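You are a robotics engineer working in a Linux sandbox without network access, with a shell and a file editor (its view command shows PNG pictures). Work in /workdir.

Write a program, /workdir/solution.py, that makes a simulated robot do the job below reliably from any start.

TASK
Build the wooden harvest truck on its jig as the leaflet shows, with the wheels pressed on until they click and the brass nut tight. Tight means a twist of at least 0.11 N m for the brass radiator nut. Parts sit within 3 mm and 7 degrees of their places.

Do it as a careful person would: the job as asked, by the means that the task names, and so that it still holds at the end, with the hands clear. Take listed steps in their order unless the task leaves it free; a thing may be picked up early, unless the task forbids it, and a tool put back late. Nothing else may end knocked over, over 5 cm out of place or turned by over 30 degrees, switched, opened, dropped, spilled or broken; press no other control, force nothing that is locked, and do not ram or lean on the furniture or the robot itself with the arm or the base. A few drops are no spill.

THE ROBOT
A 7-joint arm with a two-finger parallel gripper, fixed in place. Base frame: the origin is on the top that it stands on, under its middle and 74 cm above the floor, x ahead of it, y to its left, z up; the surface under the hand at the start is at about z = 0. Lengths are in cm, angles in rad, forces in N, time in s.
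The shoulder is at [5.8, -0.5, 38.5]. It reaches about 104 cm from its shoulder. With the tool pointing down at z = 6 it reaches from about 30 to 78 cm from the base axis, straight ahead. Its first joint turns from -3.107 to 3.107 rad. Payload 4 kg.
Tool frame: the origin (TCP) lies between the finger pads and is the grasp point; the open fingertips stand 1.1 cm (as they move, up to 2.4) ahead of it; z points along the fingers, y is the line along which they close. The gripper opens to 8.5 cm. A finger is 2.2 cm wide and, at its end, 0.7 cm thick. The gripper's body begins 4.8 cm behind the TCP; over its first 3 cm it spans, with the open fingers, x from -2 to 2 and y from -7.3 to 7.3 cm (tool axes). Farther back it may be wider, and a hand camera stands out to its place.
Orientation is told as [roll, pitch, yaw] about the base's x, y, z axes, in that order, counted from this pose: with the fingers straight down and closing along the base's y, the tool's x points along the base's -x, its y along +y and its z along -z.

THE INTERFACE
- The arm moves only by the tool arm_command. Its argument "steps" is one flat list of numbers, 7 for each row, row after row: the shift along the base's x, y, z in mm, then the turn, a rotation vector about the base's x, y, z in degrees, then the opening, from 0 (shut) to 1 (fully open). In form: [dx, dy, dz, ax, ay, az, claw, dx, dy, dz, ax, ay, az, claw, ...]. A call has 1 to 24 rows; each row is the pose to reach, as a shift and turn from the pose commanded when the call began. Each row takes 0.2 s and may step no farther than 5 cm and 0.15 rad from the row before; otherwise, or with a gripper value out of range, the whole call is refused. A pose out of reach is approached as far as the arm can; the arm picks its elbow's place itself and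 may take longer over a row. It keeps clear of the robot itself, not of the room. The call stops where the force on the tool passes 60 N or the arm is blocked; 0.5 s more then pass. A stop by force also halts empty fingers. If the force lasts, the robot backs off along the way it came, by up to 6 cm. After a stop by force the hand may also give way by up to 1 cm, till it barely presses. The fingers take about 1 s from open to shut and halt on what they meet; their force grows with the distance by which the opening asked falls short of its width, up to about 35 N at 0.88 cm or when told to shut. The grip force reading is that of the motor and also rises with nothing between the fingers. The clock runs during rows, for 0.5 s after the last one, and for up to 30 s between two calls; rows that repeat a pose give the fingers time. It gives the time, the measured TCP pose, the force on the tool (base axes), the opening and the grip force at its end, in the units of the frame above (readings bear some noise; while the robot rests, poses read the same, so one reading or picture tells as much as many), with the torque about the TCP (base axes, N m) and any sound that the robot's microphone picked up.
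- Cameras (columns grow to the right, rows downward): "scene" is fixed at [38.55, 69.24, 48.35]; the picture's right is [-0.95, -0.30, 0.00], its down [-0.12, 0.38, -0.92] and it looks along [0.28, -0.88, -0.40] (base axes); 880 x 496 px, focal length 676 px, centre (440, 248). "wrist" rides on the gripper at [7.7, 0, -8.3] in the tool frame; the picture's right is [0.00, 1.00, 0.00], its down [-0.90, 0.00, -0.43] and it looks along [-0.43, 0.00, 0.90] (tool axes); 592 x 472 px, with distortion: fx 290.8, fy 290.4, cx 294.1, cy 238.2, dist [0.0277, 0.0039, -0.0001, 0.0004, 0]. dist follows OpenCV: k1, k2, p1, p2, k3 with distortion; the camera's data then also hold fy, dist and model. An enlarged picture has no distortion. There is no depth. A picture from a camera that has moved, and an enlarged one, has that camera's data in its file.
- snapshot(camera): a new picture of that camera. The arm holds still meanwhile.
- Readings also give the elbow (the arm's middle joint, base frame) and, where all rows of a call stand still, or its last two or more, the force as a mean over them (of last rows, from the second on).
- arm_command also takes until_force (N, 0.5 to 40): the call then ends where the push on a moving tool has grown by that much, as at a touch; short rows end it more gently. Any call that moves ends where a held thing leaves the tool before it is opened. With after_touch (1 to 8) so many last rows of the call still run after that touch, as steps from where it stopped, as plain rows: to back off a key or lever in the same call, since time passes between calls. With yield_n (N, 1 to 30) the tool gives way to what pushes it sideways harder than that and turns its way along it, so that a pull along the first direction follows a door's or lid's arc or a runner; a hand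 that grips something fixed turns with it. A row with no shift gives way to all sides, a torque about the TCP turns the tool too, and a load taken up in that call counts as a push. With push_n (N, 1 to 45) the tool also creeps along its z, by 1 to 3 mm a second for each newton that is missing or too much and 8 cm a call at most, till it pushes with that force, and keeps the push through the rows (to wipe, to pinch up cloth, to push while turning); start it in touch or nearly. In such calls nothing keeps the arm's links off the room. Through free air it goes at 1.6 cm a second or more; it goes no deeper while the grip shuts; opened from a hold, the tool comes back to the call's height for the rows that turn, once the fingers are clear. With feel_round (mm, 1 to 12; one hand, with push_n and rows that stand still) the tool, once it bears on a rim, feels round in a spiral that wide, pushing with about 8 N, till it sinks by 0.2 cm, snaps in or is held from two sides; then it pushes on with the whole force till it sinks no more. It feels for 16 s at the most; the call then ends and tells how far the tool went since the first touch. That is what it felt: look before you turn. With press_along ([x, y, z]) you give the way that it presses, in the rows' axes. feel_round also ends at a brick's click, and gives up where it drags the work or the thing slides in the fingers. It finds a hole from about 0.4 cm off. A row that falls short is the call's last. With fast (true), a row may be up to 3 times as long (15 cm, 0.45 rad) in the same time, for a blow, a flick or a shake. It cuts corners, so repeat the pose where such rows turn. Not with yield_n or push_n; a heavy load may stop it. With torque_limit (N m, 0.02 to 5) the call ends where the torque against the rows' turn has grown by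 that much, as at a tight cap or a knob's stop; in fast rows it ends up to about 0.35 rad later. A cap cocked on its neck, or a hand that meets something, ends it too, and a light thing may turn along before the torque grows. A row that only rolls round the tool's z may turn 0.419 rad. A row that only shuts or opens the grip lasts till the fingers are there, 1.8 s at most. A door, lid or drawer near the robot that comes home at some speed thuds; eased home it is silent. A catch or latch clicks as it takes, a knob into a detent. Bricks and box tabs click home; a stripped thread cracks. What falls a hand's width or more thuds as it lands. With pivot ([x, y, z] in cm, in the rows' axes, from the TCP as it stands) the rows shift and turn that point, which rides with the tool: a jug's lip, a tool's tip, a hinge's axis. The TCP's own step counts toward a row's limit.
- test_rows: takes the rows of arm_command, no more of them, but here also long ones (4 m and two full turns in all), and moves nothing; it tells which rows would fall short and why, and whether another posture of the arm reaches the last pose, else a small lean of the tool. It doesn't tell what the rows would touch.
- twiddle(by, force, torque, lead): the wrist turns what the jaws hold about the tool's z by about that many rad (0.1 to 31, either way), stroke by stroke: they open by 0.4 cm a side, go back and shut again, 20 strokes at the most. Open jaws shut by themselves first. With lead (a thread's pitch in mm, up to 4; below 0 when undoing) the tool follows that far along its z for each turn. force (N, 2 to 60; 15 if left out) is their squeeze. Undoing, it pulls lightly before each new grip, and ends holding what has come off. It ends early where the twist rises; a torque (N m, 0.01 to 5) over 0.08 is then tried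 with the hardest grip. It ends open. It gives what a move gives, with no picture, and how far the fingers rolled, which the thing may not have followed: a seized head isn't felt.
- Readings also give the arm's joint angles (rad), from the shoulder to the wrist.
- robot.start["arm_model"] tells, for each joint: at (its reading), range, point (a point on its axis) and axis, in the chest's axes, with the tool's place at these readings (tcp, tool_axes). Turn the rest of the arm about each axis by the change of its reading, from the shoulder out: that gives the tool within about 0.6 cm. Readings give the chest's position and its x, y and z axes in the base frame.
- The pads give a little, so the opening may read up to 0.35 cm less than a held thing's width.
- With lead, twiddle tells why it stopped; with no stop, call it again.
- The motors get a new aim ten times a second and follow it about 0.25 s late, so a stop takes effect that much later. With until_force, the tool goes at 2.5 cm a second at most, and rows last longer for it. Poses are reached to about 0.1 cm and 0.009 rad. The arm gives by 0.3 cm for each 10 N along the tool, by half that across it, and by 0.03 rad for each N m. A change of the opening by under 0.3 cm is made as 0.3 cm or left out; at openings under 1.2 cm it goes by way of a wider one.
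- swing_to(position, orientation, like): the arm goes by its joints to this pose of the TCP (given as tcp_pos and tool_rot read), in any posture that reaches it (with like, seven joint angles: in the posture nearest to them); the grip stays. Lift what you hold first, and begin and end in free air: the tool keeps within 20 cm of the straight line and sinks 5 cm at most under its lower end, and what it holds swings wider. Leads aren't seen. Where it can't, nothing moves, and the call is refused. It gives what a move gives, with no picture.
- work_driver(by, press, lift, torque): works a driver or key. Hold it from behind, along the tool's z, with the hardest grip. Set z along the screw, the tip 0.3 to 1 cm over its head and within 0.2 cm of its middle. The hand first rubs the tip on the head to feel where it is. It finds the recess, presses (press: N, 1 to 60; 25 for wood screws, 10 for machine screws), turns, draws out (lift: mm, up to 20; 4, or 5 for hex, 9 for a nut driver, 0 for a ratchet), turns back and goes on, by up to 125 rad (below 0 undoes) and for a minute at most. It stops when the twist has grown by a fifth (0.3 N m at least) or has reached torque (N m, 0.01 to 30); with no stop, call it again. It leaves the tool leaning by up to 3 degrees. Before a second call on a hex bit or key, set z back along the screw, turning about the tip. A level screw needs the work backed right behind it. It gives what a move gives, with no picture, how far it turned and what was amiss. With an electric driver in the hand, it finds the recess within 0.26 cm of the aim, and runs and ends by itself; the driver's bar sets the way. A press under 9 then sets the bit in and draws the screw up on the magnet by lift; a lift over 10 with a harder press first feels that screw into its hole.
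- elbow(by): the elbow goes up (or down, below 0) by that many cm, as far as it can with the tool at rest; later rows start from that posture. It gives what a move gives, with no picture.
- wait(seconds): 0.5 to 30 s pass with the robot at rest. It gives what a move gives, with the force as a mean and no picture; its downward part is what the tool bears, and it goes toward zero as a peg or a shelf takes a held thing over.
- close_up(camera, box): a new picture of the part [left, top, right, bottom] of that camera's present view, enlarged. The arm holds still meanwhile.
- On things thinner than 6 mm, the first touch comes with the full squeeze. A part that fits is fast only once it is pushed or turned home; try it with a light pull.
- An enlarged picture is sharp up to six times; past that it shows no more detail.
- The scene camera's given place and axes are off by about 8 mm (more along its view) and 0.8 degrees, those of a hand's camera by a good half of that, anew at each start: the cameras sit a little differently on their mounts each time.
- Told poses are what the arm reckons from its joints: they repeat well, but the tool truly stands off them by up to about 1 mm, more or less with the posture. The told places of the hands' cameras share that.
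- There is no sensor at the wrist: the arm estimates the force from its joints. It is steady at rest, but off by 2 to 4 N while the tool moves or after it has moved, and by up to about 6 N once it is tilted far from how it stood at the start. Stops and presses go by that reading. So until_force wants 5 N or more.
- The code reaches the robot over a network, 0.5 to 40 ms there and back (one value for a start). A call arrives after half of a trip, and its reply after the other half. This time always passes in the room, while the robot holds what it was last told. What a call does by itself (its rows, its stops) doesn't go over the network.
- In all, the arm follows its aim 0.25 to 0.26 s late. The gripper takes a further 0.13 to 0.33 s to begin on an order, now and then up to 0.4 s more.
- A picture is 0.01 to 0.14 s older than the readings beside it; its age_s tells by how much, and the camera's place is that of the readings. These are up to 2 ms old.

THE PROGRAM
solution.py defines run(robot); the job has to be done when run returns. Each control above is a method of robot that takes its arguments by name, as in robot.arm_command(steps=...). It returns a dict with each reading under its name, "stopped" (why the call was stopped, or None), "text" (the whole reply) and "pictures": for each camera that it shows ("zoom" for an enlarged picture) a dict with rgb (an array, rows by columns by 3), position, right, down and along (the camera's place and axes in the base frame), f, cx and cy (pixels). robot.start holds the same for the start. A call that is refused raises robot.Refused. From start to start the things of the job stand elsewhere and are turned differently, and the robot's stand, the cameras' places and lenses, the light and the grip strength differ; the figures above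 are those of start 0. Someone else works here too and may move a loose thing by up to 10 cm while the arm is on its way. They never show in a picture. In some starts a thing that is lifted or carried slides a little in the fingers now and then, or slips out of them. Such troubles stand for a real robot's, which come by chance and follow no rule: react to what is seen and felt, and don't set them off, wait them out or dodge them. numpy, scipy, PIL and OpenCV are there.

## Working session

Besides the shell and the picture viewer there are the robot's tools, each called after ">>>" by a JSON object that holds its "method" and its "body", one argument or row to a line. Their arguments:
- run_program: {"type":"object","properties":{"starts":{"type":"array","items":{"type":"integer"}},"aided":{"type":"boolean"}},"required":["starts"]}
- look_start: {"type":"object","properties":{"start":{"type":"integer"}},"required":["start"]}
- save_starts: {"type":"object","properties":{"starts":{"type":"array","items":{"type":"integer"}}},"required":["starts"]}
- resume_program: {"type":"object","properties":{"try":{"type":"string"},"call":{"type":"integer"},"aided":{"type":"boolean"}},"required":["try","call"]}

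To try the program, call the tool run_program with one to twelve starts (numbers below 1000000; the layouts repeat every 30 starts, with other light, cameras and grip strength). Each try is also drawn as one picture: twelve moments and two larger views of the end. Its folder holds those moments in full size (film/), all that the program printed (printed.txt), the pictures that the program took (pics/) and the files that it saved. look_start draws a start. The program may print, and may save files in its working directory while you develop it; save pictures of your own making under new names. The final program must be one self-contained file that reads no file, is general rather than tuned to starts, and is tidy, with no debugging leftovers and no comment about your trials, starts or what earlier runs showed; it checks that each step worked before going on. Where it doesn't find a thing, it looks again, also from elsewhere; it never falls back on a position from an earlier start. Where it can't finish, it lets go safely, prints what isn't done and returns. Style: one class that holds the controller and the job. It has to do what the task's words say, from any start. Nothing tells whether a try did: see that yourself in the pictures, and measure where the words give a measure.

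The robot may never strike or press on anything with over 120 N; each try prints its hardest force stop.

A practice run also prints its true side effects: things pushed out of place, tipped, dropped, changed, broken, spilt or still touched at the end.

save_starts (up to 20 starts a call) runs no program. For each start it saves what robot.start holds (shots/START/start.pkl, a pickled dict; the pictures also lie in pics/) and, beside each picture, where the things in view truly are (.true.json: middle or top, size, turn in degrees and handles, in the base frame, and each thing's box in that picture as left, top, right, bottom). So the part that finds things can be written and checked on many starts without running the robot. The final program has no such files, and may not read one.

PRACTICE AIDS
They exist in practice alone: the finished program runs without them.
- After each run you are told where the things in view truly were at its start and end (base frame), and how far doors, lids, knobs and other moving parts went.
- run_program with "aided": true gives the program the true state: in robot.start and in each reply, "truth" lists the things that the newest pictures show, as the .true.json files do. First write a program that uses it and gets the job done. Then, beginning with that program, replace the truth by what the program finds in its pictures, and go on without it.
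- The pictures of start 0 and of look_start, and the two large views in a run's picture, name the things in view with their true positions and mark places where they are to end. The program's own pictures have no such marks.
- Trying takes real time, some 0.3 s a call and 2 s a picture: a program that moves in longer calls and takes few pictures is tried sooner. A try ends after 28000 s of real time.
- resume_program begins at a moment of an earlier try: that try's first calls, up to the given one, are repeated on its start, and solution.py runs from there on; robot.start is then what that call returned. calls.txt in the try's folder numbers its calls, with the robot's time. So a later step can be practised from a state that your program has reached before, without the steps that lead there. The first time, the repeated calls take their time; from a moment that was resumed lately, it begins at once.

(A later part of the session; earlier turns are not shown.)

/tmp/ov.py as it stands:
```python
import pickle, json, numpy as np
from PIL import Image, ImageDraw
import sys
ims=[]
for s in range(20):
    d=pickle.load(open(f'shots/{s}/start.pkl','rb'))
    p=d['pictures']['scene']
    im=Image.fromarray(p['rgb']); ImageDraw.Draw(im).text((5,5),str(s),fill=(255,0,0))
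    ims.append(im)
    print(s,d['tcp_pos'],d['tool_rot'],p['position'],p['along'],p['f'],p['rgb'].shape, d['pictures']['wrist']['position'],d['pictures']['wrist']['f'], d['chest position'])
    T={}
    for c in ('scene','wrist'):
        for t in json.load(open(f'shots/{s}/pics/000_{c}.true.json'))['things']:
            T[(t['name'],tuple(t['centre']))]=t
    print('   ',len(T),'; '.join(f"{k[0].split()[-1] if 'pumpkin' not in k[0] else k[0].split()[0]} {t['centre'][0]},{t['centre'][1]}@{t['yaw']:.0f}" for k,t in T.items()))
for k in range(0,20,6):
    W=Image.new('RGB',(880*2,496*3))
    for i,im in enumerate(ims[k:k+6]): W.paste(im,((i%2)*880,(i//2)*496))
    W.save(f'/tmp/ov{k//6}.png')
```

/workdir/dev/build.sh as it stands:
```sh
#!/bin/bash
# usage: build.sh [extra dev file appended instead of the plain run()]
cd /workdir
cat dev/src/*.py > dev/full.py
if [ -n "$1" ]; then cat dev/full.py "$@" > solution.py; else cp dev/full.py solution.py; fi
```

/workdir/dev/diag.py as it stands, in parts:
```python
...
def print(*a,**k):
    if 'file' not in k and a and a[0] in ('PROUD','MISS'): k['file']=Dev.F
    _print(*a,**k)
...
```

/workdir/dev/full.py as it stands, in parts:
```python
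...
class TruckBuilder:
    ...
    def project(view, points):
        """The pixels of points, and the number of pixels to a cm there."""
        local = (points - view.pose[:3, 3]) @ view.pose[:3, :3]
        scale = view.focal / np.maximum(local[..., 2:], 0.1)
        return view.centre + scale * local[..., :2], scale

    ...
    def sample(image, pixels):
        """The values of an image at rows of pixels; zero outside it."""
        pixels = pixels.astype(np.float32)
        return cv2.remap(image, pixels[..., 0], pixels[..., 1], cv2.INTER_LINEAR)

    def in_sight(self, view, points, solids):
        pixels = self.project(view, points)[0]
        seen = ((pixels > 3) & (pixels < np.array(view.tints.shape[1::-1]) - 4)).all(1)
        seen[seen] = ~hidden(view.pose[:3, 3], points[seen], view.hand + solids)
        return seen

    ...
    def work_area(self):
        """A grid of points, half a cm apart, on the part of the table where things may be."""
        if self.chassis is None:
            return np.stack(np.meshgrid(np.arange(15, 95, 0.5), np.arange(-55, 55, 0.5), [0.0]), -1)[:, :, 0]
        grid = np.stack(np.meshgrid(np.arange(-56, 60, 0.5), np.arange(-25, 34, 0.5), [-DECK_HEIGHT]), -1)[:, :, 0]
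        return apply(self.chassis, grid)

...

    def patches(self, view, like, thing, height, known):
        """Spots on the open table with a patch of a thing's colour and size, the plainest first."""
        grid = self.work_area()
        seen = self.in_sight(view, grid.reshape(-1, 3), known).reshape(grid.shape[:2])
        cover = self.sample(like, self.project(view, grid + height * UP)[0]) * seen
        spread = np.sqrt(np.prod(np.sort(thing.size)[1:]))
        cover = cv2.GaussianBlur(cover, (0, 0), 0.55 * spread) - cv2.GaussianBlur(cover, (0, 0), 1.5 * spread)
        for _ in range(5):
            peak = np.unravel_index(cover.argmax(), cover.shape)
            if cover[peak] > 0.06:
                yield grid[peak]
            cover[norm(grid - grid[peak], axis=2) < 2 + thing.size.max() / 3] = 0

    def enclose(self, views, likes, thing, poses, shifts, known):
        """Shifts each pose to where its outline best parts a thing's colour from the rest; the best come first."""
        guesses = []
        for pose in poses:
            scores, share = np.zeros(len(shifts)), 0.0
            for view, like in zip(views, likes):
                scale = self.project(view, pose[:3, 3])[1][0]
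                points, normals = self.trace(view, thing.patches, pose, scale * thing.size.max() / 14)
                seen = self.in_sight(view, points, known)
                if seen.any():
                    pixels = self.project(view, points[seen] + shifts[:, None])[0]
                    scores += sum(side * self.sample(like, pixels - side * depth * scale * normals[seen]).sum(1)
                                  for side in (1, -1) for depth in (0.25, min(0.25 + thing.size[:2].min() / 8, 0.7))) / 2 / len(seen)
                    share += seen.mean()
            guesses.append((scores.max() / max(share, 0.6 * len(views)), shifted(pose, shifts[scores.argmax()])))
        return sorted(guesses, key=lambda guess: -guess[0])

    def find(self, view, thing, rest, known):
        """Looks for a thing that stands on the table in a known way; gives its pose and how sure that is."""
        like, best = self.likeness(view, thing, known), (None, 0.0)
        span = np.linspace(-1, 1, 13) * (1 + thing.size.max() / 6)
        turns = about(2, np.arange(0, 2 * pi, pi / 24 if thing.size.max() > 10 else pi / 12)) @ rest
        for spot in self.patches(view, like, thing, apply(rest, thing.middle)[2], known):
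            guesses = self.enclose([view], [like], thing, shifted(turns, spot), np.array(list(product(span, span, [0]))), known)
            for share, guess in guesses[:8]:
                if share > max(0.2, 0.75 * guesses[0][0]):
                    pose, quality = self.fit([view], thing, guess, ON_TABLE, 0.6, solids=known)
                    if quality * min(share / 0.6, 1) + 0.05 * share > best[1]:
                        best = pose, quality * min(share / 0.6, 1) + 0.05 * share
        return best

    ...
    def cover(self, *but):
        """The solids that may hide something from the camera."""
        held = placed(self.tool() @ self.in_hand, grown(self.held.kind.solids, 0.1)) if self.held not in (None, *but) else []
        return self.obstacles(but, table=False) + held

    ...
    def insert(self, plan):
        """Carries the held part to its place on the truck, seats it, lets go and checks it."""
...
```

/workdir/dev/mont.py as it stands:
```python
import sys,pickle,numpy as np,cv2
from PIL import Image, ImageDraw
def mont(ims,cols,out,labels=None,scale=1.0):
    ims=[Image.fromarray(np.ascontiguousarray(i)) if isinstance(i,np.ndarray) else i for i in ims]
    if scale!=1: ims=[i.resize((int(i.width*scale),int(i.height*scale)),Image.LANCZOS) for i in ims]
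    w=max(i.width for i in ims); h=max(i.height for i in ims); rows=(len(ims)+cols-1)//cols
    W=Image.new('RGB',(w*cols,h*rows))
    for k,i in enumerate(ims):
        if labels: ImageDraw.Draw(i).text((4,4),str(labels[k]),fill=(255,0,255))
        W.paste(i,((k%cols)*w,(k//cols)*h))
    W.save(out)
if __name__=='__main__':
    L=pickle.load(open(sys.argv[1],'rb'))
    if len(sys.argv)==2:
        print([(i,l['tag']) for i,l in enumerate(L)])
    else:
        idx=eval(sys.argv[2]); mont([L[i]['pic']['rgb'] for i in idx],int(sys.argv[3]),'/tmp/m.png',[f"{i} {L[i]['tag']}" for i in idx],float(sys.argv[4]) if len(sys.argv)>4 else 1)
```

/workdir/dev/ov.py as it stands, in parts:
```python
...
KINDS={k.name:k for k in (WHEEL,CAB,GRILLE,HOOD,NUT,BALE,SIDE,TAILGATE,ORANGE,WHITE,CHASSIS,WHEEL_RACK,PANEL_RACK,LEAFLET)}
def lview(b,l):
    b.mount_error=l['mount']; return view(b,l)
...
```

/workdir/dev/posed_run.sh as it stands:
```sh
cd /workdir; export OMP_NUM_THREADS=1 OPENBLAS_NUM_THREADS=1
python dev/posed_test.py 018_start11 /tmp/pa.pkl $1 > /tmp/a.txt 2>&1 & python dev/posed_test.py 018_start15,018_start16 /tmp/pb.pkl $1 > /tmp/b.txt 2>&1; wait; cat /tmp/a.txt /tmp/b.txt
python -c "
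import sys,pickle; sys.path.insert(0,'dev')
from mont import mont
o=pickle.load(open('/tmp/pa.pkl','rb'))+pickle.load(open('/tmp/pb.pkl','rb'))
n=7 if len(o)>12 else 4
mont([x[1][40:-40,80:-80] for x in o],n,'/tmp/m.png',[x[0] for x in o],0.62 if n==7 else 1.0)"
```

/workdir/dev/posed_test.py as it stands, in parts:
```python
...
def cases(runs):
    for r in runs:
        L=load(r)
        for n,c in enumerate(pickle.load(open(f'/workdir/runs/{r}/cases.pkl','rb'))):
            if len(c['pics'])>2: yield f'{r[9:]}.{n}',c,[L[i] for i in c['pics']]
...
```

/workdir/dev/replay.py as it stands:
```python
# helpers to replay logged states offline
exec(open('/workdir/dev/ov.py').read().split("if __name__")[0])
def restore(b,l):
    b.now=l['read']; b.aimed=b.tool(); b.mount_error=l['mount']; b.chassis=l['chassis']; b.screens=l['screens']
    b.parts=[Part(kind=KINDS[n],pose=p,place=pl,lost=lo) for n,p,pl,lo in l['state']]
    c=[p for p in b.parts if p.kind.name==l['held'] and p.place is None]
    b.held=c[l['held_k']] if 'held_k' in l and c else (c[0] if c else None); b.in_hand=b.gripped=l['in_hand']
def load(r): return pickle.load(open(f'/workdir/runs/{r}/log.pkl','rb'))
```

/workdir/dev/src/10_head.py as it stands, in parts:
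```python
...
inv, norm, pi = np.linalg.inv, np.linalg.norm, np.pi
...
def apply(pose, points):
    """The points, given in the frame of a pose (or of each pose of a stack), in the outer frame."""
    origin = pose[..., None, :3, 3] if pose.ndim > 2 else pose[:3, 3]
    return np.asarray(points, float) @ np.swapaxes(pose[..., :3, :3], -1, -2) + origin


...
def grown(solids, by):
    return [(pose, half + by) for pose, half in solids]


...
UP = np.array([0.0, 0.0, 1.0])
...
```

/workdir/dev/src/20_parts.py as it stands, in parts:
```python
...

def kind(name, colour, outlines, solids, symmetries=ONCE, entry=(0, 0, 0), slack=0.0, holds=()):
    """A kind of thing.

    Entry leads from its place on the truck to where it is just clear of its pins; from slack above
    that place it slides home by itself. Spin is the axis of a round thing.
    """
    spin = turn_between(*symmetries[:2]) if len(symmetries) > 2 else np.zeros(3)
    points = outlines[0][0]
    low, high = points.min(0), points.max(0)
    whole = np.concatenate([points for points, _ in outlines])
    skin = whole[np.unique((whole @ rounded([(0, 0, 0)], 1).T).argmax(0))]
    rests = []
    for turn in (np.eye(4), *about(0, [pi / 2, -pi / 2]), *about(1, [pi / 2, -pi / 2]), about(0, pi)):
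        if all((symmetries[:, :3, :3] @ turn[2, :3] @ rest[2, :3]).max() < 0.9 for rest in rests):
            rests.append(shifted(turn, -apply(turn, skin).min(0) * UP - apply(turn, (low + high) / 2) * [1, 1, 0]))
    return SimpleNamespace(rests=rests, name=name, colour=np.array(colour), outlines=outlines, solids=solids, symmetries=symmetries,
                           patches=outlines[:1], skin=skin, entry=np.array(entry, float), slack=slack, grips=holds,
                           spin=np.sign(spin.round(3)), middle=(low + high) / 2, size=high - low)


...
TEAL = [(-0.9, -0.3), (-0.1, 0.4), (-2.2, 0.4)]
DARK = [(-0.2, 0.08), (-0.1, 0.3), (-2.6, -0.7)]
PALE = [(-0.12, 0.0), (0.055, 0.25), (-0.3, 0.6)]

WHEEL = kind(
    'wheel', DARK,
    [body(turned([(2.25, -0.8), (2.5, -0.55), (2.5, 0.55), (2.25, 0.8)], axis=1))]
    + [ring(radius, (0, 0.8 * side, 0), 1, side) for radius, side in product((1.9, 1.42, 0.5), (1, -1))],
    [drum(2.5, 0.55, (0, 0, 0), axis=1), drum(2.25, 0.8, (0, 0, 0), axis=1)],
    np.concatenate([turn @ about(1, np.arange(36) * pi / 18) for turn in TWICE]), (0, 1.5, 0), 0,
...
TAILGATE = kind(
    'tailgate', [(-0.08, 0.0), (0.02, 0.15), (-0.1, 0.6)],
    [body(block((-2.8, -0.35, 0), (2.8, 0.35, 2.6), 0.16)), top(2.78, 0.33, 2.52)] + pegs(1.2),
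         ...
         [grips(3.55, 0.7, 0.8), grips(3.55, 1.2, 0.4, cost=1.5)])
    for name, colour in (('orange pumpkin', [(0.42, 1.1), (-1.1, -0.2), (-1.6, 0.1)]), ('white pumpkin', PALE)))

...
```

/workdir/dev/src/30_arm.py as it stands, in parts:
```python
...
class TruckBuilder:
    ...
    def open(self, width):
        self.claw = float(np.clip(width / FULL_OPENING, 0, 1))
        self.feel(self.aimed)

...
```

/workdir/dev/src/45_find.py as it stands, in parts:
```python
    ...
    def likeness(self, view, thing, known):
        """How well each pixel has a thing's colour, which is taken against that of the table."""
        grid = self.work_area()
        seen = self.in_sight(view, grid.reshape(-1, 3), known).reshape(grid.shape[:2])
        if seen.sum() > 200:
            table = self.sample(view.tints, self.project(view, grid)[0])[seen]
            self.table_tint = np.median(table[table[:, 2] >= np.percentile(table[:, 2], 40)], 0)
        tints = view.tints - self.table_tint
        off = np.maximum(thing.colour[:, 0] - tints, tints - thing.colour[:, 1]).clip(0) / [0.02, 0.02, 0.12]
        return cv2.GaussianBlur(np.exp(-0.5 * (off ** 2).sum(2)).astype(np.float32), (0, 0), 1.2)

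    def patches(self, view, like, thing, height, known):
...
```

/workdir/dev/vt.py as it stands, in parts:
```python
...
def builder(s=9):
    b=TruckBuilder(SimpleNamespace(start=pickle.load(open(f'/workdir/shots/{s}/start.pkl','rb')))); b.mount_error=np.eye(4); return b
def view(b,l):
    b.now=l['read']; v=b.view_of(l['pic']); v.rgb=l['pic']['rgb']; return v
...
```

View /tmp/m.png

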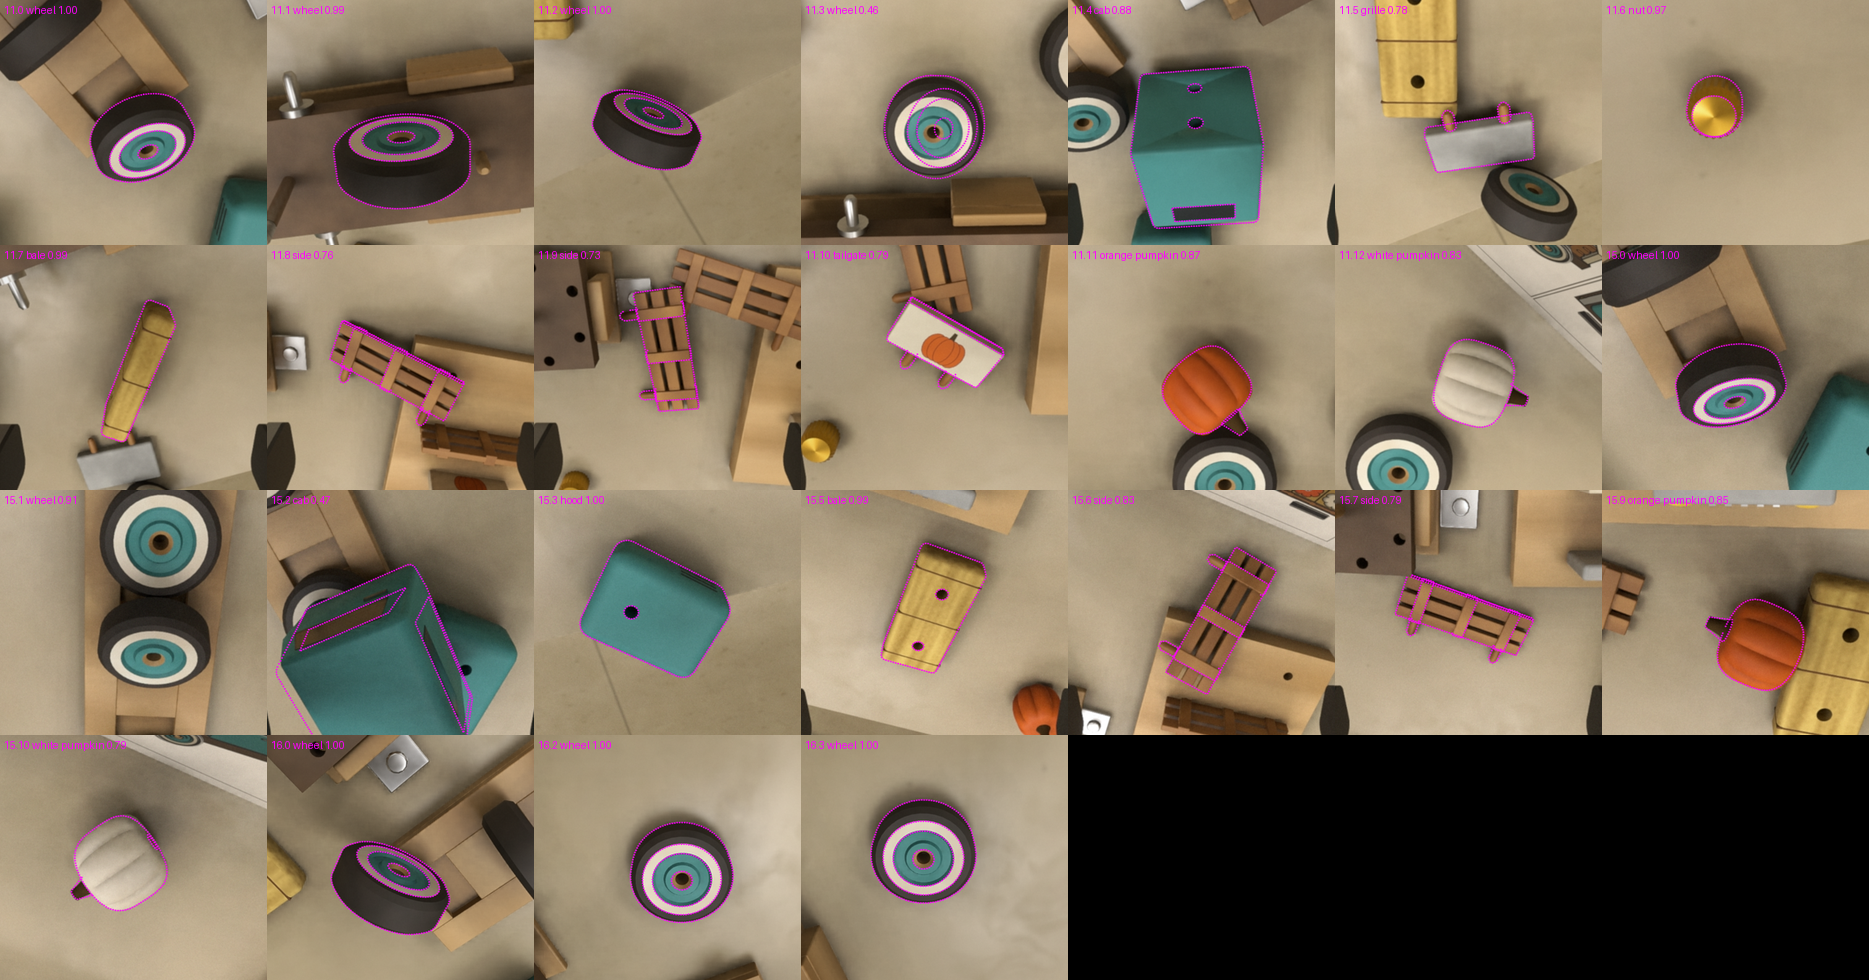

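```bash
cd /workdir && cat dev/posed_test.py dev/dropdata.py dev/plan_test.py dev/truthworld.py; sed -n 1,30p dev/ov.py; grep -h "not where\|left the\|leaves" runs/01[4-8]*/diag.txt | cut -c1-150 | head -30
```

```text
exec(open('/workdir/dev/replay.py').read())
def cases(runs):
    for r in runs:
        L=load(r)
        for n,c in enumerate(pickle.load(open(f'/workdir/runs/{r}/cases.pkl','rb'))):
            if len(c['pics'])>2: yield f'{r[9:]}.{n}',c,[L[i] for i in c['pics']]
if __name__=='__main__':
    out=[]; only=sys.argv[3].split(',') if len(sys.argv)>3 else None
    for name,c,ls in cases(sys.argv[1].split(',')):
        if only and name not in only: continue
        b=builder(); restore(b,ls[0]); th=KINDS[c['kind']]; b.screens=b.screens[:6]; views=[lview(b,l) for l in ls]; t0=time.time()
        known=b.cover(); like=b.likeness(views[0],th,known); tc=np.array(c['truth']['centre'])
        P=[norm((s-tc)[:2]).round(1) for s in b.patches(views[0],like,th,1.0,known)]
        pose,q=b.posed(views[1:],th,c['spot'],known)
        ev=sorted([f[0] for f in b.found])[::-1]
        if pose is None: print(name,th.name,'NONE',P); continue
        print(name,th.name,'q %.2f'%q,'err',(apply(pose,th.middle)-tc).round(1),'tilt %.0f / %d'%(np.degrees(np.arccos(pose[2,1 if th is WHEEL else 2].clip(-1,1))),c['truth']['tilt']),'ev %.0f'%ev[0],'patches',*P,'%.0fs'%(time.time()-t0),flush=True)
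        out.append((f'{name} {th.name} {q:.2f}',draw(b,views[len(views)//2],[(th,pose)],known)))
    pickle.dump(out,open(sys.argv[2],'wb'))

def run(robot):
    d=Dev(robot); t0=time.time(); rng=np.random.default_rng(int(abs(robot.start['tcp_pos'][0]*100))); cases=[]
    try:
        d.take_stock(); gone=[]
        order=list(STEPS)
        for thing,place in order:
            try:
                if not any(p.kind is thing and p.place is None for p in d.parts): continue
                goal=d.chassis@place
                part=[p for p in d.parts if p.kind is thing and p.place is None][-1]
                plan=d.transfer(part,goal) or d.detour(part)
                if not plan: continue
                d.pick(plan)
                start=np.array(d.now['joint angles']); route=np.r_[[start],d.route(start,d.posture(d.above(shifted(plan.leave,goal[:3,:3]@thing.entry))))]
                path=np.concatenate([np.linspace(a,b,40) for a,b in zip(route,route[1:])]); P=arm_frames(path)[1]; L=np.r_[0,np.cumsum(norm(np.diff(P[:,:3,3],axis=0),axis=1))]
                s=rng.choice([0,rng.uniform(0,L[-1]),rng.uniform(0,L[-1]),rng.uniform(0,L[-1]),max(L[-1]-6,0)]); k=np.searchsorted(L,s); k2=min(np.searchsorted(L,s+rng.uniform(2,9)),len(L)-1)
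                if k>0:
                    for j in list(range(39,k,40))+[k]: d.swing(P[j],path[j])
                d.claw=min(1,(d.width+2.5)/8.5); d.feel(P[k2],rng.uniform(1.5,3)); d.call('wait',seconds=1.5)
                fell=d.tool()@d.in_hand; d.parts.remove(d.held); d.held=None
                d.feel(shifted(d.aimed,8*UP)); d.open(8.5); d.tag='over '+thing.name
                first=len(d.log); spot=fell[:3,3]*[1,1,0]
                d.aim(spot,40); d.look()
                known=[apply(p.pose,p.kind.middle) for p in d.parts if p.kind is thing]+gone
                T=[t for t in d.now['truth'] if t['name'].endswith(thing.name.split()[-1]) and (t['name'][:5]==thing.name[:5] or 'pumpkin' not in thing.name) and all(norm(np.array(t['centre'])[:2]-c[:2])>0.3 for c in known)]
                d.say('DROP',thing.name,'at',fell[:3,3],'s %.0f of %.0f'%(s,L[-1]),[(t['centre'],t['yaw'],t['tilt']) for t in T])
                if not T: continue
                t=min(T,key=lambda t:norm(np.array(t['centre'])-fell[:3,3])); c=np.array(t['centre']); gone.append(c)
                spot=c*[1,1,0]+rng.uniform(-1,1,3)*[1,1,0]+UP; d.tag='close '+thing.name
                out=np.arctan2(*(spot-SHOULDER)[1::-1])
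                for h in (-2.2,-0.8,0.8,2.2):
                    if d.aim(spot,21,out+h+np.array([-0.3,0,0.3]),(0.6,0.8,0.4)): d.look(spot,8+1.2*thing.size.max())
                cases.append(dict(kind=thing.name,truth=t,spot=spot,fell=fell,pics=list(range(first,len(d.log))),others=list(gone[:-1])))
                d.screens=d.screens+[drum(thing.size.max()/2.5,t['foot_top_z'][1]/2,(c[0],c[1],t['foot_top_z'][1]/2))]
            except Setback as e:
                print(thing.name,e); d.recover()
                if d.held: d.open(8.5); d.parts.remove(d.held); d.held=None
                d.parts=[p for p in d.parts if not p.lost]
    finally:
        pickle.dump(d.log,open('log.pkl','wb')); pickle.dump(cases,open('cases.pkl','wb')); d.say('END real %.0f s'%(time.time()-t0))
import sys,time,pickle; sys.path.insert(0,'/workdir/dev')
exec(open('/workdir/dev/full.py').read())
from lay import things,short
exec(open('/workdir/dev/truthworld.py').read())
np.set_printoptions(precision=2,suppress=True,linewidth=160)
for s in eval(sys.argv[1]):
    T=things(s)
    if s==2: T.append(dict(name='chassis',centre=[53.1,-12,5.6],yaw=180))
    if not any('chassis' in t['name'] for t in T): continue
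    R=SimpleNamespace(start=pickle.load(open(f'/workdir/shots/{s}/start.pkl','rb')))
    b=TruckBuilder(R); world_from_truth(b,T); out=[]; t0=time.time()
    for kd,pl in STEPS:
        c=[p for p in b.parts if p.kind is kd and p.place is None]
        if not c: out.append(kd.name+':missing'); continue
        g=b.chassis@pl
        for i in range(5):
            plan,last=b.next_move(kd,g)
            if plan is None: out.append(kd.name.upper()+':NONE'); c[0].pose=g; c[0].place=pl; break
            if not last or plan.cost>4: out.append(f"{'' if last else '>'}{plan.part.kind.name[:4]}:{plan.cost:.1f}/{np.degrees(np.arccos(-plan.take[2,2])):.0f}/{np.degrees(np.arccos(min(1,-plan.leave[2,2]))):.0f}")
            plan.part.pose=plan.goal
            if last: plan.part.place=pl; break
    print(s,f'{time.time()-t0:.1f}s',' '.join(out))
def kind_of(name):
    if 'holder' in name: return None
    for k in (WHEEL,CAB,GRILLE,HOOD,NUT,BALE,SIDE,TAILGATE): 
        if name.endswith(k.name): return k
    if name.startswith('orange'): return ORANGE
    if name.startswith('white'): return WHITE
def truth_pose(t):
    k=kind_of(t['name']); x,y,z=t['centre']; a=np.radians(t['yaw'])
    if k is WHEEL: return flat(x,y,z,a)
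    z=t['foot_top_z'][0]
    if k in (GRILLE,TAILGATE): return flat(x,y,z+1.1,a+pi/2)
    if k is SIDE: return flat(x,y,z+1.1,a)
    return flat(x,y,z,a)
def world_from_truth(b,T):
    b.screens=list(STAND); b.parts=[]
    for t in T:
        P=flat(*t['centre'][:2],0,np.radians(t['yaw'])); k=kind_of(t['name'])
        if 'chassis' in t['name']: b.chassis=P@flat(z=4.2)
        elif 'leaflet' in t['name']: b.screens=b.screens+placed(P,grown(LEAFLET.solids,.7))
        elif k: b.parts.append(Part(kind=k,pose=truth_pose(t)))
    W=[p.pose for p in b.parts if p.kind is WHEEL]
    if len(W)==4: b.parts.append(Part(kind=WHEEL_RACK,pose=flat(*np.mean(W,0)[:2,3],0,heading(W[0]))))
    G=[p.pose for p in b.parts if p.kind is GRILLE]; S=[p.pose for p in b.parts if p.kind is TAILGATE]
    if G and S:
        d=(G[0]-S[0])[:3,3]/3.8; b.parts.append(Part(kind=PANEL_RACK,pose=flat(*(S[0][:3,3]-1.9*d)[:2],0,np.arctan2(d[1],d[0])-pi/2)))
# usage: ov.py run "idx list" cols scale : overlays the logged fits (last = magenta, first guess = cyan)
exec(open('/workdir/dev/vt.py').read())
KINDS={k.name:k for k in (WHEEL,CAB,GRILLE,HOOD,NUT,BALE,SIDE,TAILGATE,ORANGE,WHITE,CHASSIS,WHEEL_RACK,PANEL_RACK,LEAFLET)}
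def lview(b,l):
    b.mount_error=l['mount']; return view(b,l)
if __name__=='__main__':
    L=pickle.load(open(f'/workdir/runs/{sys.argv[1]}/log.pkl','rb')); b=builder(); ims=[]; idx=eval(sys.argv[2])
    for i in idx:
        v=lview(b,L[i]); last={n:p for n,g,p,q in L[i]['fits']}
        ims.append(draw(b,v,[(KINDS[n],p) for n,p in last.items()]))
        for n,g,p,q in L[i]['fits']: print(i,n,show(inv(b.tool())@p),'%.2f'%q)
    mont(ims,int(sys.argv[3]),'/tmp/m.png',[f"{i} {L[i]['tag']}" for i in idx],float(sys.argv[4]))
[252 405] SETBACK in pick the nut is not where it was at [45.38, -9.94, 5.04] op 3.73
[295 478] SETBACK in pick the nut is not where it was at [45.35, -9.85, 5.06] op 3.73
[309 497] SETBACK in pick the nut is not where it was at [45.37, -9.84, 5.1] op 3.67
[454 901] SETBACK in pick the orange pumpkin is not where it was at [33.45, 28.3, 5.95] op 5.2
[263 419]     arm_command [41.98 23.13  4.38] F [ 0.4  0.3 -0.1] op 0.0 stopped in row 1: the held thing left the tool; the commanded pose is 
[263 419] SETBACK in pick stopped in row 1: the held thing left the tool; the commanded pose is now the measured one at [41.98, 23.13, 4.38] op 0.0
[404 798]     swing_to [58.6   5.3  11.46] F [-1.7 -0.1 -2.4] op 0.0 stopped: the held thing left the tool; the commanded pose is now the measured one
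[404 798] SETBACK in put_down the held thing left the tool; the commanded pose is now the measured one at [58.6, 5.3, 11.46] op 0.0
[218 351] SETBACK in pick the hood is not where it was at [51.8, 47.89, 6.35] op 6.4
[332 481]     swing_to [57.97  0.38  9.98] F [-1.9 -0.5 -0.6] op 0.0 stopped: the held thing left the tool; the commanded pose is now the measured one
[332 481] SETBACK in insert the held thing left the tool; the commanded pose is now the measured one at [57.97, 0.38, 9.98] op 0.0
[351 509]     swing_to [60.77 -0.19  5.95] F [-1.9  2.  -0.7] op 0.0 stopped: the held thing left the tool; the commanded pose is now the measured one
[351 509] SETBACK in insert the held thing left the tool; the commanded pose is now the measured one at [60.77, -0.19, 5.95] op 0.0
[371 542] SETBACK in pick the bale is not where it was at [50.53, -23.35, 4.96] op 5.43
[307 698] SETBACK in insert the truck is not where it was at [54.46, -7.84, 10.3] op 3.8
[313 706] SETBACK in insert the truck is not where it was at [54.36, -7.71, 16.14] op 3.8
[319 716] SETBACK in insert the truck is not where it was at [53.83, -7.2, 16.15] op 3.8
[323 729]     swing_to [53.78 -4.55 14.86] F [-0.3 -1.4 -0.6] op 0.0 stopped: the held thing left the tool; the commanded pose is now the measured one
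[323 729] SETBACK in insert the held thing left the tool; the commanded pose is now the measured one at [53.78, -4.55, 14.86] op 0.0
[350 767] SETBACK in insert the truck is not where it was at [51.09, -7.99, 18.23] op 0.68
[356 775] SETBACK in insert the truck is not where it was at [51.14, -7.99, 18.22] op 0.68
[362 780] SETBACK in insert the truck is not where it was at [51.08, -7.96, 18.23] op 0.68
[368 785] SETBACK in insert the truck is not where it was at [51.07, -7.95, 18.2] op 0.68
[374 789] SETBACK in insert the truck is not where it was at [51.1, -7.95, 18.26] op 0.68
[380 794] SETBACK in insert the truck is not where it was at [51.1, -7.93, 18.25] op 0.68
[386 799] SETBACK in insert the truck is not where it was at [51.17, -7.96, 18.26] op 0.68
[392 803] SETBACK in insert the truck is not where it was at [51.11, -7.95, 18.19] op 0.68
[398 808] SETBACK in insert the truck is not where it was at [51.13, -7.94, 18.26] op 0.68
[404 813] SETBACK in insert the truck is not where it was at [51.13, -7.93, 18.19] op 0.68
[410 817] SETBACK in insert the truck is not where it was at [51.11, -7.95, 18.22] op 0.68
```

```bash
cd /workdir && cp -r dev/src dev/src_v2 && python - <<'E'
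import re
def sub(f,a,b,n=1):
    s=open(f).read(); assert s.count(a)>=1,(f,a); open(f,'w').write(s.replace(a,b) if n==0 else s.replace(a,b,n))
P='dev/src/20_parts.py'; F='dev/src/45_find.py'
sub(P,"colour=np.array(colour)","colours=np.reshape(colours, (-1, 3, 2))")
sub(P,"def kind(name, colour,","def kind(name, colours,")
sub(P,"""PALE = [(-0.12, 0.0), (0.055, 0.25), (-0.3, 0.6)]
""","""PALE = [(-0.12, 0.0), (0.055, 0.25), (-0.3, 0.6)]
CREAM = [(-0.08, 0.0), (0.02, 0.15), (-0.1, 0.6)]
ORANGE_RED = [(0.42, 1.1), (-1.1, -0.2), (-1.6, 0.1)]
""")
sub(P,"'wheel', DARK,","'wheel', DARK + TEAL + PALE,")
sub(P,"'tailgate', [(-0.08, 0.0), (0.02, 0.15), (-0.1, 0.6)],","'tailgate', CREAM + ORANGE_RED,")
sub(P,"('orange pumpkin', [(0.42, 1.1), (-1.1, -0.2), (-1.6, 0.1)])","('orange pumpkin', ORANGE_RED)")
sub(F,"""        tints = view.tints - self.table_tint
        off = np.maximum(thing.colour[:, 0] - tints, tints - thing.colour[:, 1]).clip(0) / [0.02, 0.02, 0.12]
        return cv2.GaussianBlur(np.exp(-0.5 * (off ** 2).sum(2)).astype(np.float32), (0, 0), 1.2)
""","""        tints = view.tints[:, :, None] - self.table_tint
        off = np.maximum(thing.colours[..., 0] - tints, tints - thing.colours[..., 1]).clip(0) / [0.02, 0.02, 0.12]
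        return cv2.GaussianBlur(np.exp(-0.5 * (off ** 2).sum(3).min(2)).astype(np.float32), (0, 0), 1.2)
""")
E
dev/build.sh; cat > /tmp/lk.py <<'E'
exec(open('/workdir/dev/posed_test.py').read().split("if __name__")[0].replace("exec(open('/workdir/dev/replay.py').read())","exec(open('/workdir/dev/replay.py').read())"))
ims=[];labs=[]
for name,c,ls in cases(['018_start11','018_start15','018_start16']):
    if name in sys.argv[1].split(','):
        b=builder(); restore(b,ls[0]); th=KINDS[c['kind']]; b.screens=b.screens[:6]
        for l in (ls[0],ls[2]):
            v=lview(b,l); like=b.likeness(v,th,b.cover())
            ims+=[l['pic']['rgb'],np.repeat((like*255).astype(np.uint8)[...,None],3,2)]; labs+=[name,'']
mont(ims,4,'/tmp/m.png',labs,0.75)
E
python /tmp/lk.py 11.3,15.1,15.8,11.10
```

```text
(no output)
```

View /tmp/m.png

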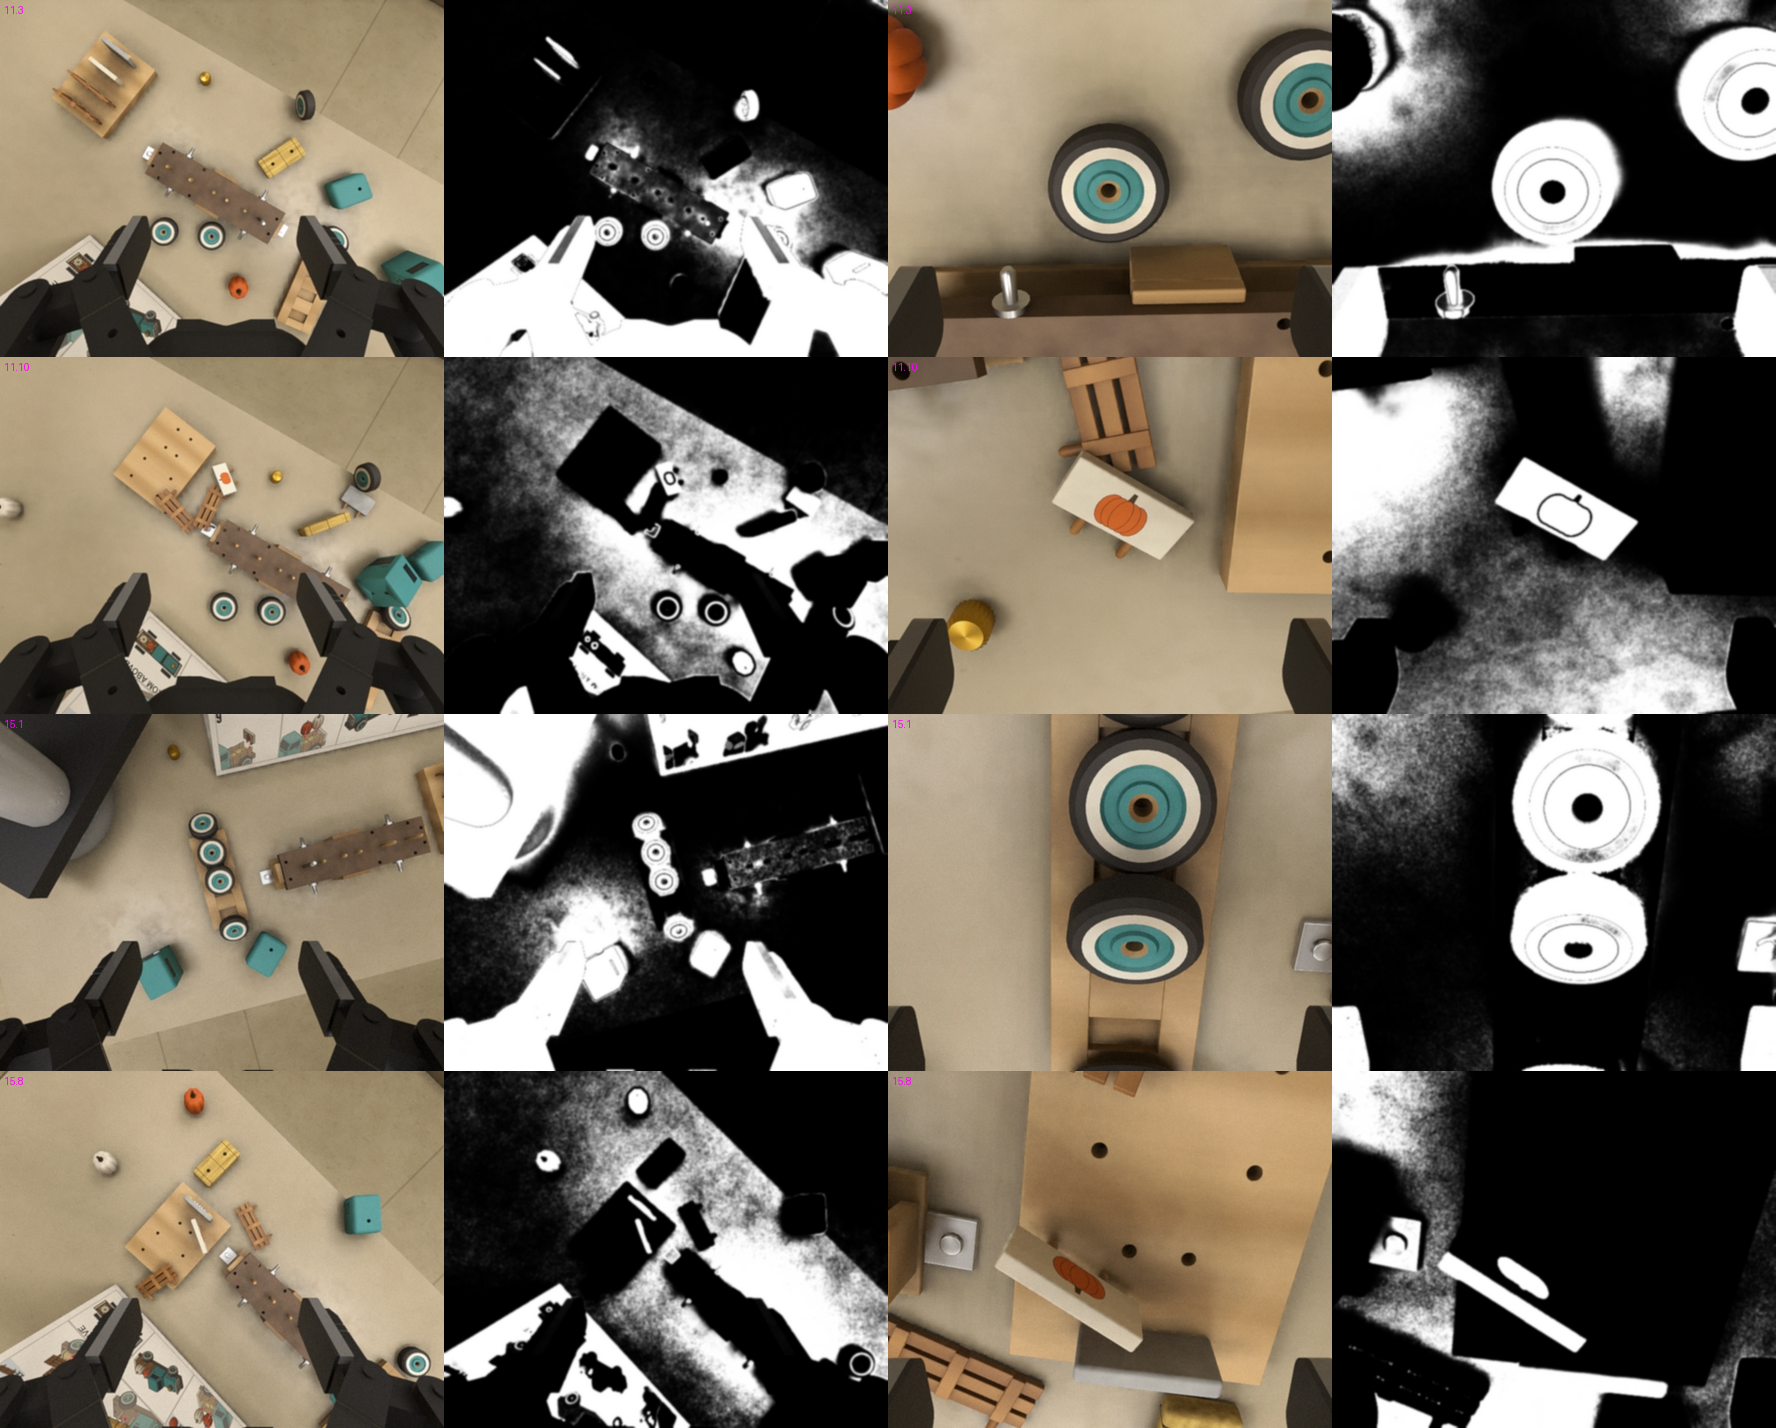

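```bash
cd /workdir && cat > /tmp/lk2.py <<'E'
exec(open('/workdir/dev/posed_test.py').read().split("if __name__")[0])
C={name:(c,ls) for name,c,ls in cases(['018_start11','018_start15','018_start16'])}
def probe(name,k,pts):
    c,ls=C[name]; b=builder(); restore(b,ls[0]); b.screens=b.screens[:6]; v=lview(b,ls[k]); b.likeness(v,WHEEL,b.cover())
    for lab,x,y in pts: print(name,lab,(v.tints[int(y/.75)-2:int(y/.75)+3,int(x/.75)-2:int(x/.75)+3].mean((0,1))-b.table_tint).round(3))
probe('11.3',2,[('ring',178,192),('sheen',60,100),('shadow',260,110),('table',380,200)])
probe('11.10',2,[('lit',190,135),('edge',250,128),('sheen',60,100),('shadow',220,215),('sheen2',400,300)])
probe('15.1',2,[('ring',205,95),('ring',255,255),('sheen',20,100),('shadow',150,200)])
probe('15.8',2,[('lit',170,230),('shade',145,185),('shade',225,235),('sheen',20,50),('shadow',90,230),('rack',300,100),('rackshadow',240,200)])
E
python /tmp/lk2.py
```

```text
11.3 ring [-0.033  0.061  0.284]
11.3 sheen [-0.006  0.044  0.067]
11.3 shadow [ 0.011 -0.038 -0.219]
11.3 table [ 0.007 -0.027 -0.134]
11.10 lit [-0.038  0.053  0.209]
11.10 edge [ 0.064 -0.103 -0.611]
11.10 sheen [-0.009  0.034 -0.024]
11.10 shadow [ 0.003 -0.011 -0.056]
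11.10 sheen2 [ 0.013 -0.018 -1.275]
15.1 ring [-0.041  0.066  0.197]
15.1 ring [-0.501  0.143 -0.394]
15.1 sheen [-0.008  0.017  0.014]
15.1 shadow [ 0.005 -0.024 -0.16 ]
15.8 lit [-0.026  0.054  0.209]
15.8 shade [ 0.087 -0.143 -0.355]
15.8 shade [ 0.098 -0.159 -0.381]
15.8 sheen [-0.007  0.023 -0.073]
15.8 shadow [ 0.001 -0.007 -0.019]
15.8 rack [ 0.106 -0.172 -0.037]
15.8 rackshadow [ 0.137 -0.166 -0.643]
```

```bash
cd /workdir && cat > dev/ed.py <<'E'
def sub(f,a,b,n=1):
    import glob
    f=glob.glob(f'/workdir/dev/src/{f}*')[0] if not f.endswith('.py') else f
    s=open(f).read(); assert s.count(a)>=1,(f,a); open(f,'w').write(s.replace(a,b) if n==0 else s.replace(a,b,n))
def cut(f,a,z,b):
    """replace from the start of a up to (not including) z"""
    import glob
    f=glob.glob(f'/workdir/dev/src/{f}*')[0]
    s=open(f).read(); i=s.index(a); j=len(s) if z is None else s.index(z,i+1); open(f,'w').write(s[:i]+b+s[j:])
E
python - <<'E'
import sys; sys.path.insert(0,'/workdir/dev')
from ed import *
sub('20',"CREAM = [(-0.08, 0.0), (0.02, 0.15), (-0.1, 0.6)]\n","CREAM = [(-0.08, -0.025), (0.045, 0.15), (0.17, 0.6)]\nSHADED_CREAM = [(0.04, 0.1), (-0.17, -0.08), (-0.8, -0.35)]\n")
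sub('20',"DARK + TEAL + PALE","DARK + TEAL + CREAM")
sub('20',"CREAM + ORANGE_RED","CREAM + SHADED_CREAM + ORANGE_RED")
cut('45',"    def patches(","    def enclose(",'''    def patches(self, view, like, thing, heights, known):
        """Spots with a patch of a thing's colour and size at one of the heights, each with how plain it is."""
        grid, covers = self.work_area(), []
        spread = np.sqrt(np.prod(np.sort(thing.size)[1:]))
        for height in heights:
            seen = self.in_sight(view, (grid + height * UP).reshape(-1, 3), known).reshape(grid.shape[:2])
            cover = self.sample(like, self.project(view, grid + height * UP)[0]) * seen
            covers.append(cv2.GaussianBlur(cover, (0, 0), 0.55 * spread) - cv2.GaussianBlur(cover, (0, 0), 1.5 * spread))
        cover = np.max(covers, 0)
        for _ in range(5):
            peak = np.unravel_index(cover.argmax(), cover.shape)
            if cover[peak] > 0.06:
                yield grid[peak], cover[peak]
            cover[norm(grid - grid[peak], axis=2) < 2 + thing.size.max() / 3] = 0

''')
sub('45',"for spot in self.patches(view, like, thing, apply(rest, thing.middle)[2], known):","for spot, _ in self.patches(view, like, thing, [apply(rest, thing.middle)[2]], known):")
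sub('/workdir/dev/posed_test.py',"P=[norm((s-tc)[:2]).round(1) for s in b.patches(views[0],like,th,1.0,known)]","P=['%.0f/%.2f'%(norm((s-tc)[:2]),w) for s,w in b.patches(views[0],like,th,[1.0,2.5,5.0],grown(known,0.2))]")
E
dev/build.sh; time bash dev/posed_run.sh
```

```text
11.0 wheel q 1.00 err [-0.   0.   0.1] tilt 29 / 150 ev 17 patches 8/0.52 28/0.51 33/0.49 30/0.47 16/0.43 13s
11.1 wheel q 0.99 err [0.1 0.  0. ] tilt 90 / 90 ev 8 patches 21/0.49 1/0.45 21/0.42 26/0.42 30/0.38 16s
11.2 wheel q 1.00 err [0. 0. 0.] tilt 90 / 90 ev 12 patches 0/0.47 42/0.47 16/0.44 22/0.39 22/0.34 11s
11.3 wheel q 1.00 err [0.1 0.  0. ] tilt 0 / 0 ev 10 patches 28/0.50 24/0.45 16/0.42 9/0.41 0/0.41 11s
11.4 cab q 0.88 err [-0.  0.  0.] tilt 113 / 113 ev 16 patches 1/0.59 8/0.50 12/0.41 3/0.35 5/0.24 24s
11.5 grille q 0.78 err [-0.1 -0.5 -0.2] tilt 114 / 114 ev 7 patches 39/0.57 1/0.52 18/0.48 19/0.31 23/0.23 10s
11.6 nut q 0.97 err [ 0.  0. -0.] tilt 0 / 0 ev 6 patches 0/0.32 15/0.10 15/0.07 8s
11.7 bale q 0.99 err [-0.  0.  0.] tilt 90 / 90 ev 11 patches 0/0.32 30/0.13 12/0.10 4/0.09 26/0.07 11s
11.8 side q 0.76 err [0.2 0.6 0.1] tilt 87 / 86 ev 15 patches 2/0.47 3/0.21 8/0.18 23/0.10 12s
11.9 side q 0.73 err [0.5 0.  0.1] tilt 82 / 81 ev 12 patches 7/0.47 1/0.42 4/0.32 37/0.13 35/0.11 10s
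11.10 tailgate q 0.79 err [0.4 0.4 0.2] tilt 81 / 76 ev 8 patches 28/0.48 21/0.46 24/0.40 2/0.36 3/0.32 10s
11.11 orange pumpkin q 0.87 err [-0.3  0.2 -0.2] tilt 64 / 64 ev 7 patches 1/0.61 29/0.27 26/0.22 3/0.07 13s
11.12 white pumpkin q 0.83 err [-0.5 -0.1  0.1] tilt 87 / 85 ev 4 patches 21/0.59 34/0.54 37/0.53 28/0.48 3/0.48 12s
15.0 wheel q 1.00 err [ 0.   0.  -0.1] tilt 35 / 145 ev 17 patches 7/0.55 28/0.51 19/0.39 29/0.39 1/0.34 13s
15.1 wheel q 1.00 err [ 0.  -0.1 -0. ] tilt 24 / 24 ev 6 patches 14/0.57 21/0.49 29/0.47 34/0.45 37/0.38 12s
15.2 cab q 0.47 err [0.2 0.3 0. ] tilt 8 / 5 ev 4 patches 1/0.61 3/0.55 4/0.30 15/0.16 3/0.15 23s
15.3 hood q 1.00 err [-0.  0.  0.] tilt 1 / 0 ev 15 patches 29/0.56 2/0.43 32/0.38 5/0.27 27/0.21 10s
15.5 bale q 0.99 err [-0.1 -0.   0. ] tilt 0 / 0 ev 7 patches 0/0.56 5/0.24 5/0.08 5s
15.6 side q 0.83 err [0.5 0.3 0. ] tilt 85 / 85 ev 15 patches 1/0.52 4/0.24 8/0.13 6/0.10 12s
15.7 side q 0.79 err [-0.2  0.5 -0. ] tilt 90 / 90 ev 16 patches 18/0.52 1/0.33 23/0.24 4/0.13 14/0.10 13s
15.8 tailgate q 0.84 err [-0.  -0.   0.6] tilt 0 / 1 ev 10 patches 21/0.55 19/0.51 23/0.44 19/0.37 2/0.35 10s
15.9 orange pumpkin q 0.85 err [ 0.4  0.2 -0. ] tilt 89 / 90 ev 6 patches 1/0.59 12s
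15.10 white pumpkin q 0.79 err [-0.   0.4  0.1] tilt 88 / 85 ev 4 patches 1/0.59 15/0.55 6/0.52 13/0.50 15/0.46 10s
16.0 wheel q 1.00 err [-0. -0.  0.] tilt 90 / 90 ev 13 patches 18/0.57 20/0.51 28/0.37 0/0.32 15/0.31 15s
16.2 wheel q 1.00 err [-0.1 -0.   0. ] tilt 0 / 180 ev 19 patches 34/0.54 30/0.49 34/0.45 39/0.44 0/0.44 15s
16.3 wheel q 1.00 err [-0.1 -0.1  0. ] tilt 180 / 0 ev 20 patches 33/0.47 33/0.45 0/0.44 33/0.44 27/0.40 15s
real	2m48.469s
user	5m26.233s
sys	0m0.715s
```

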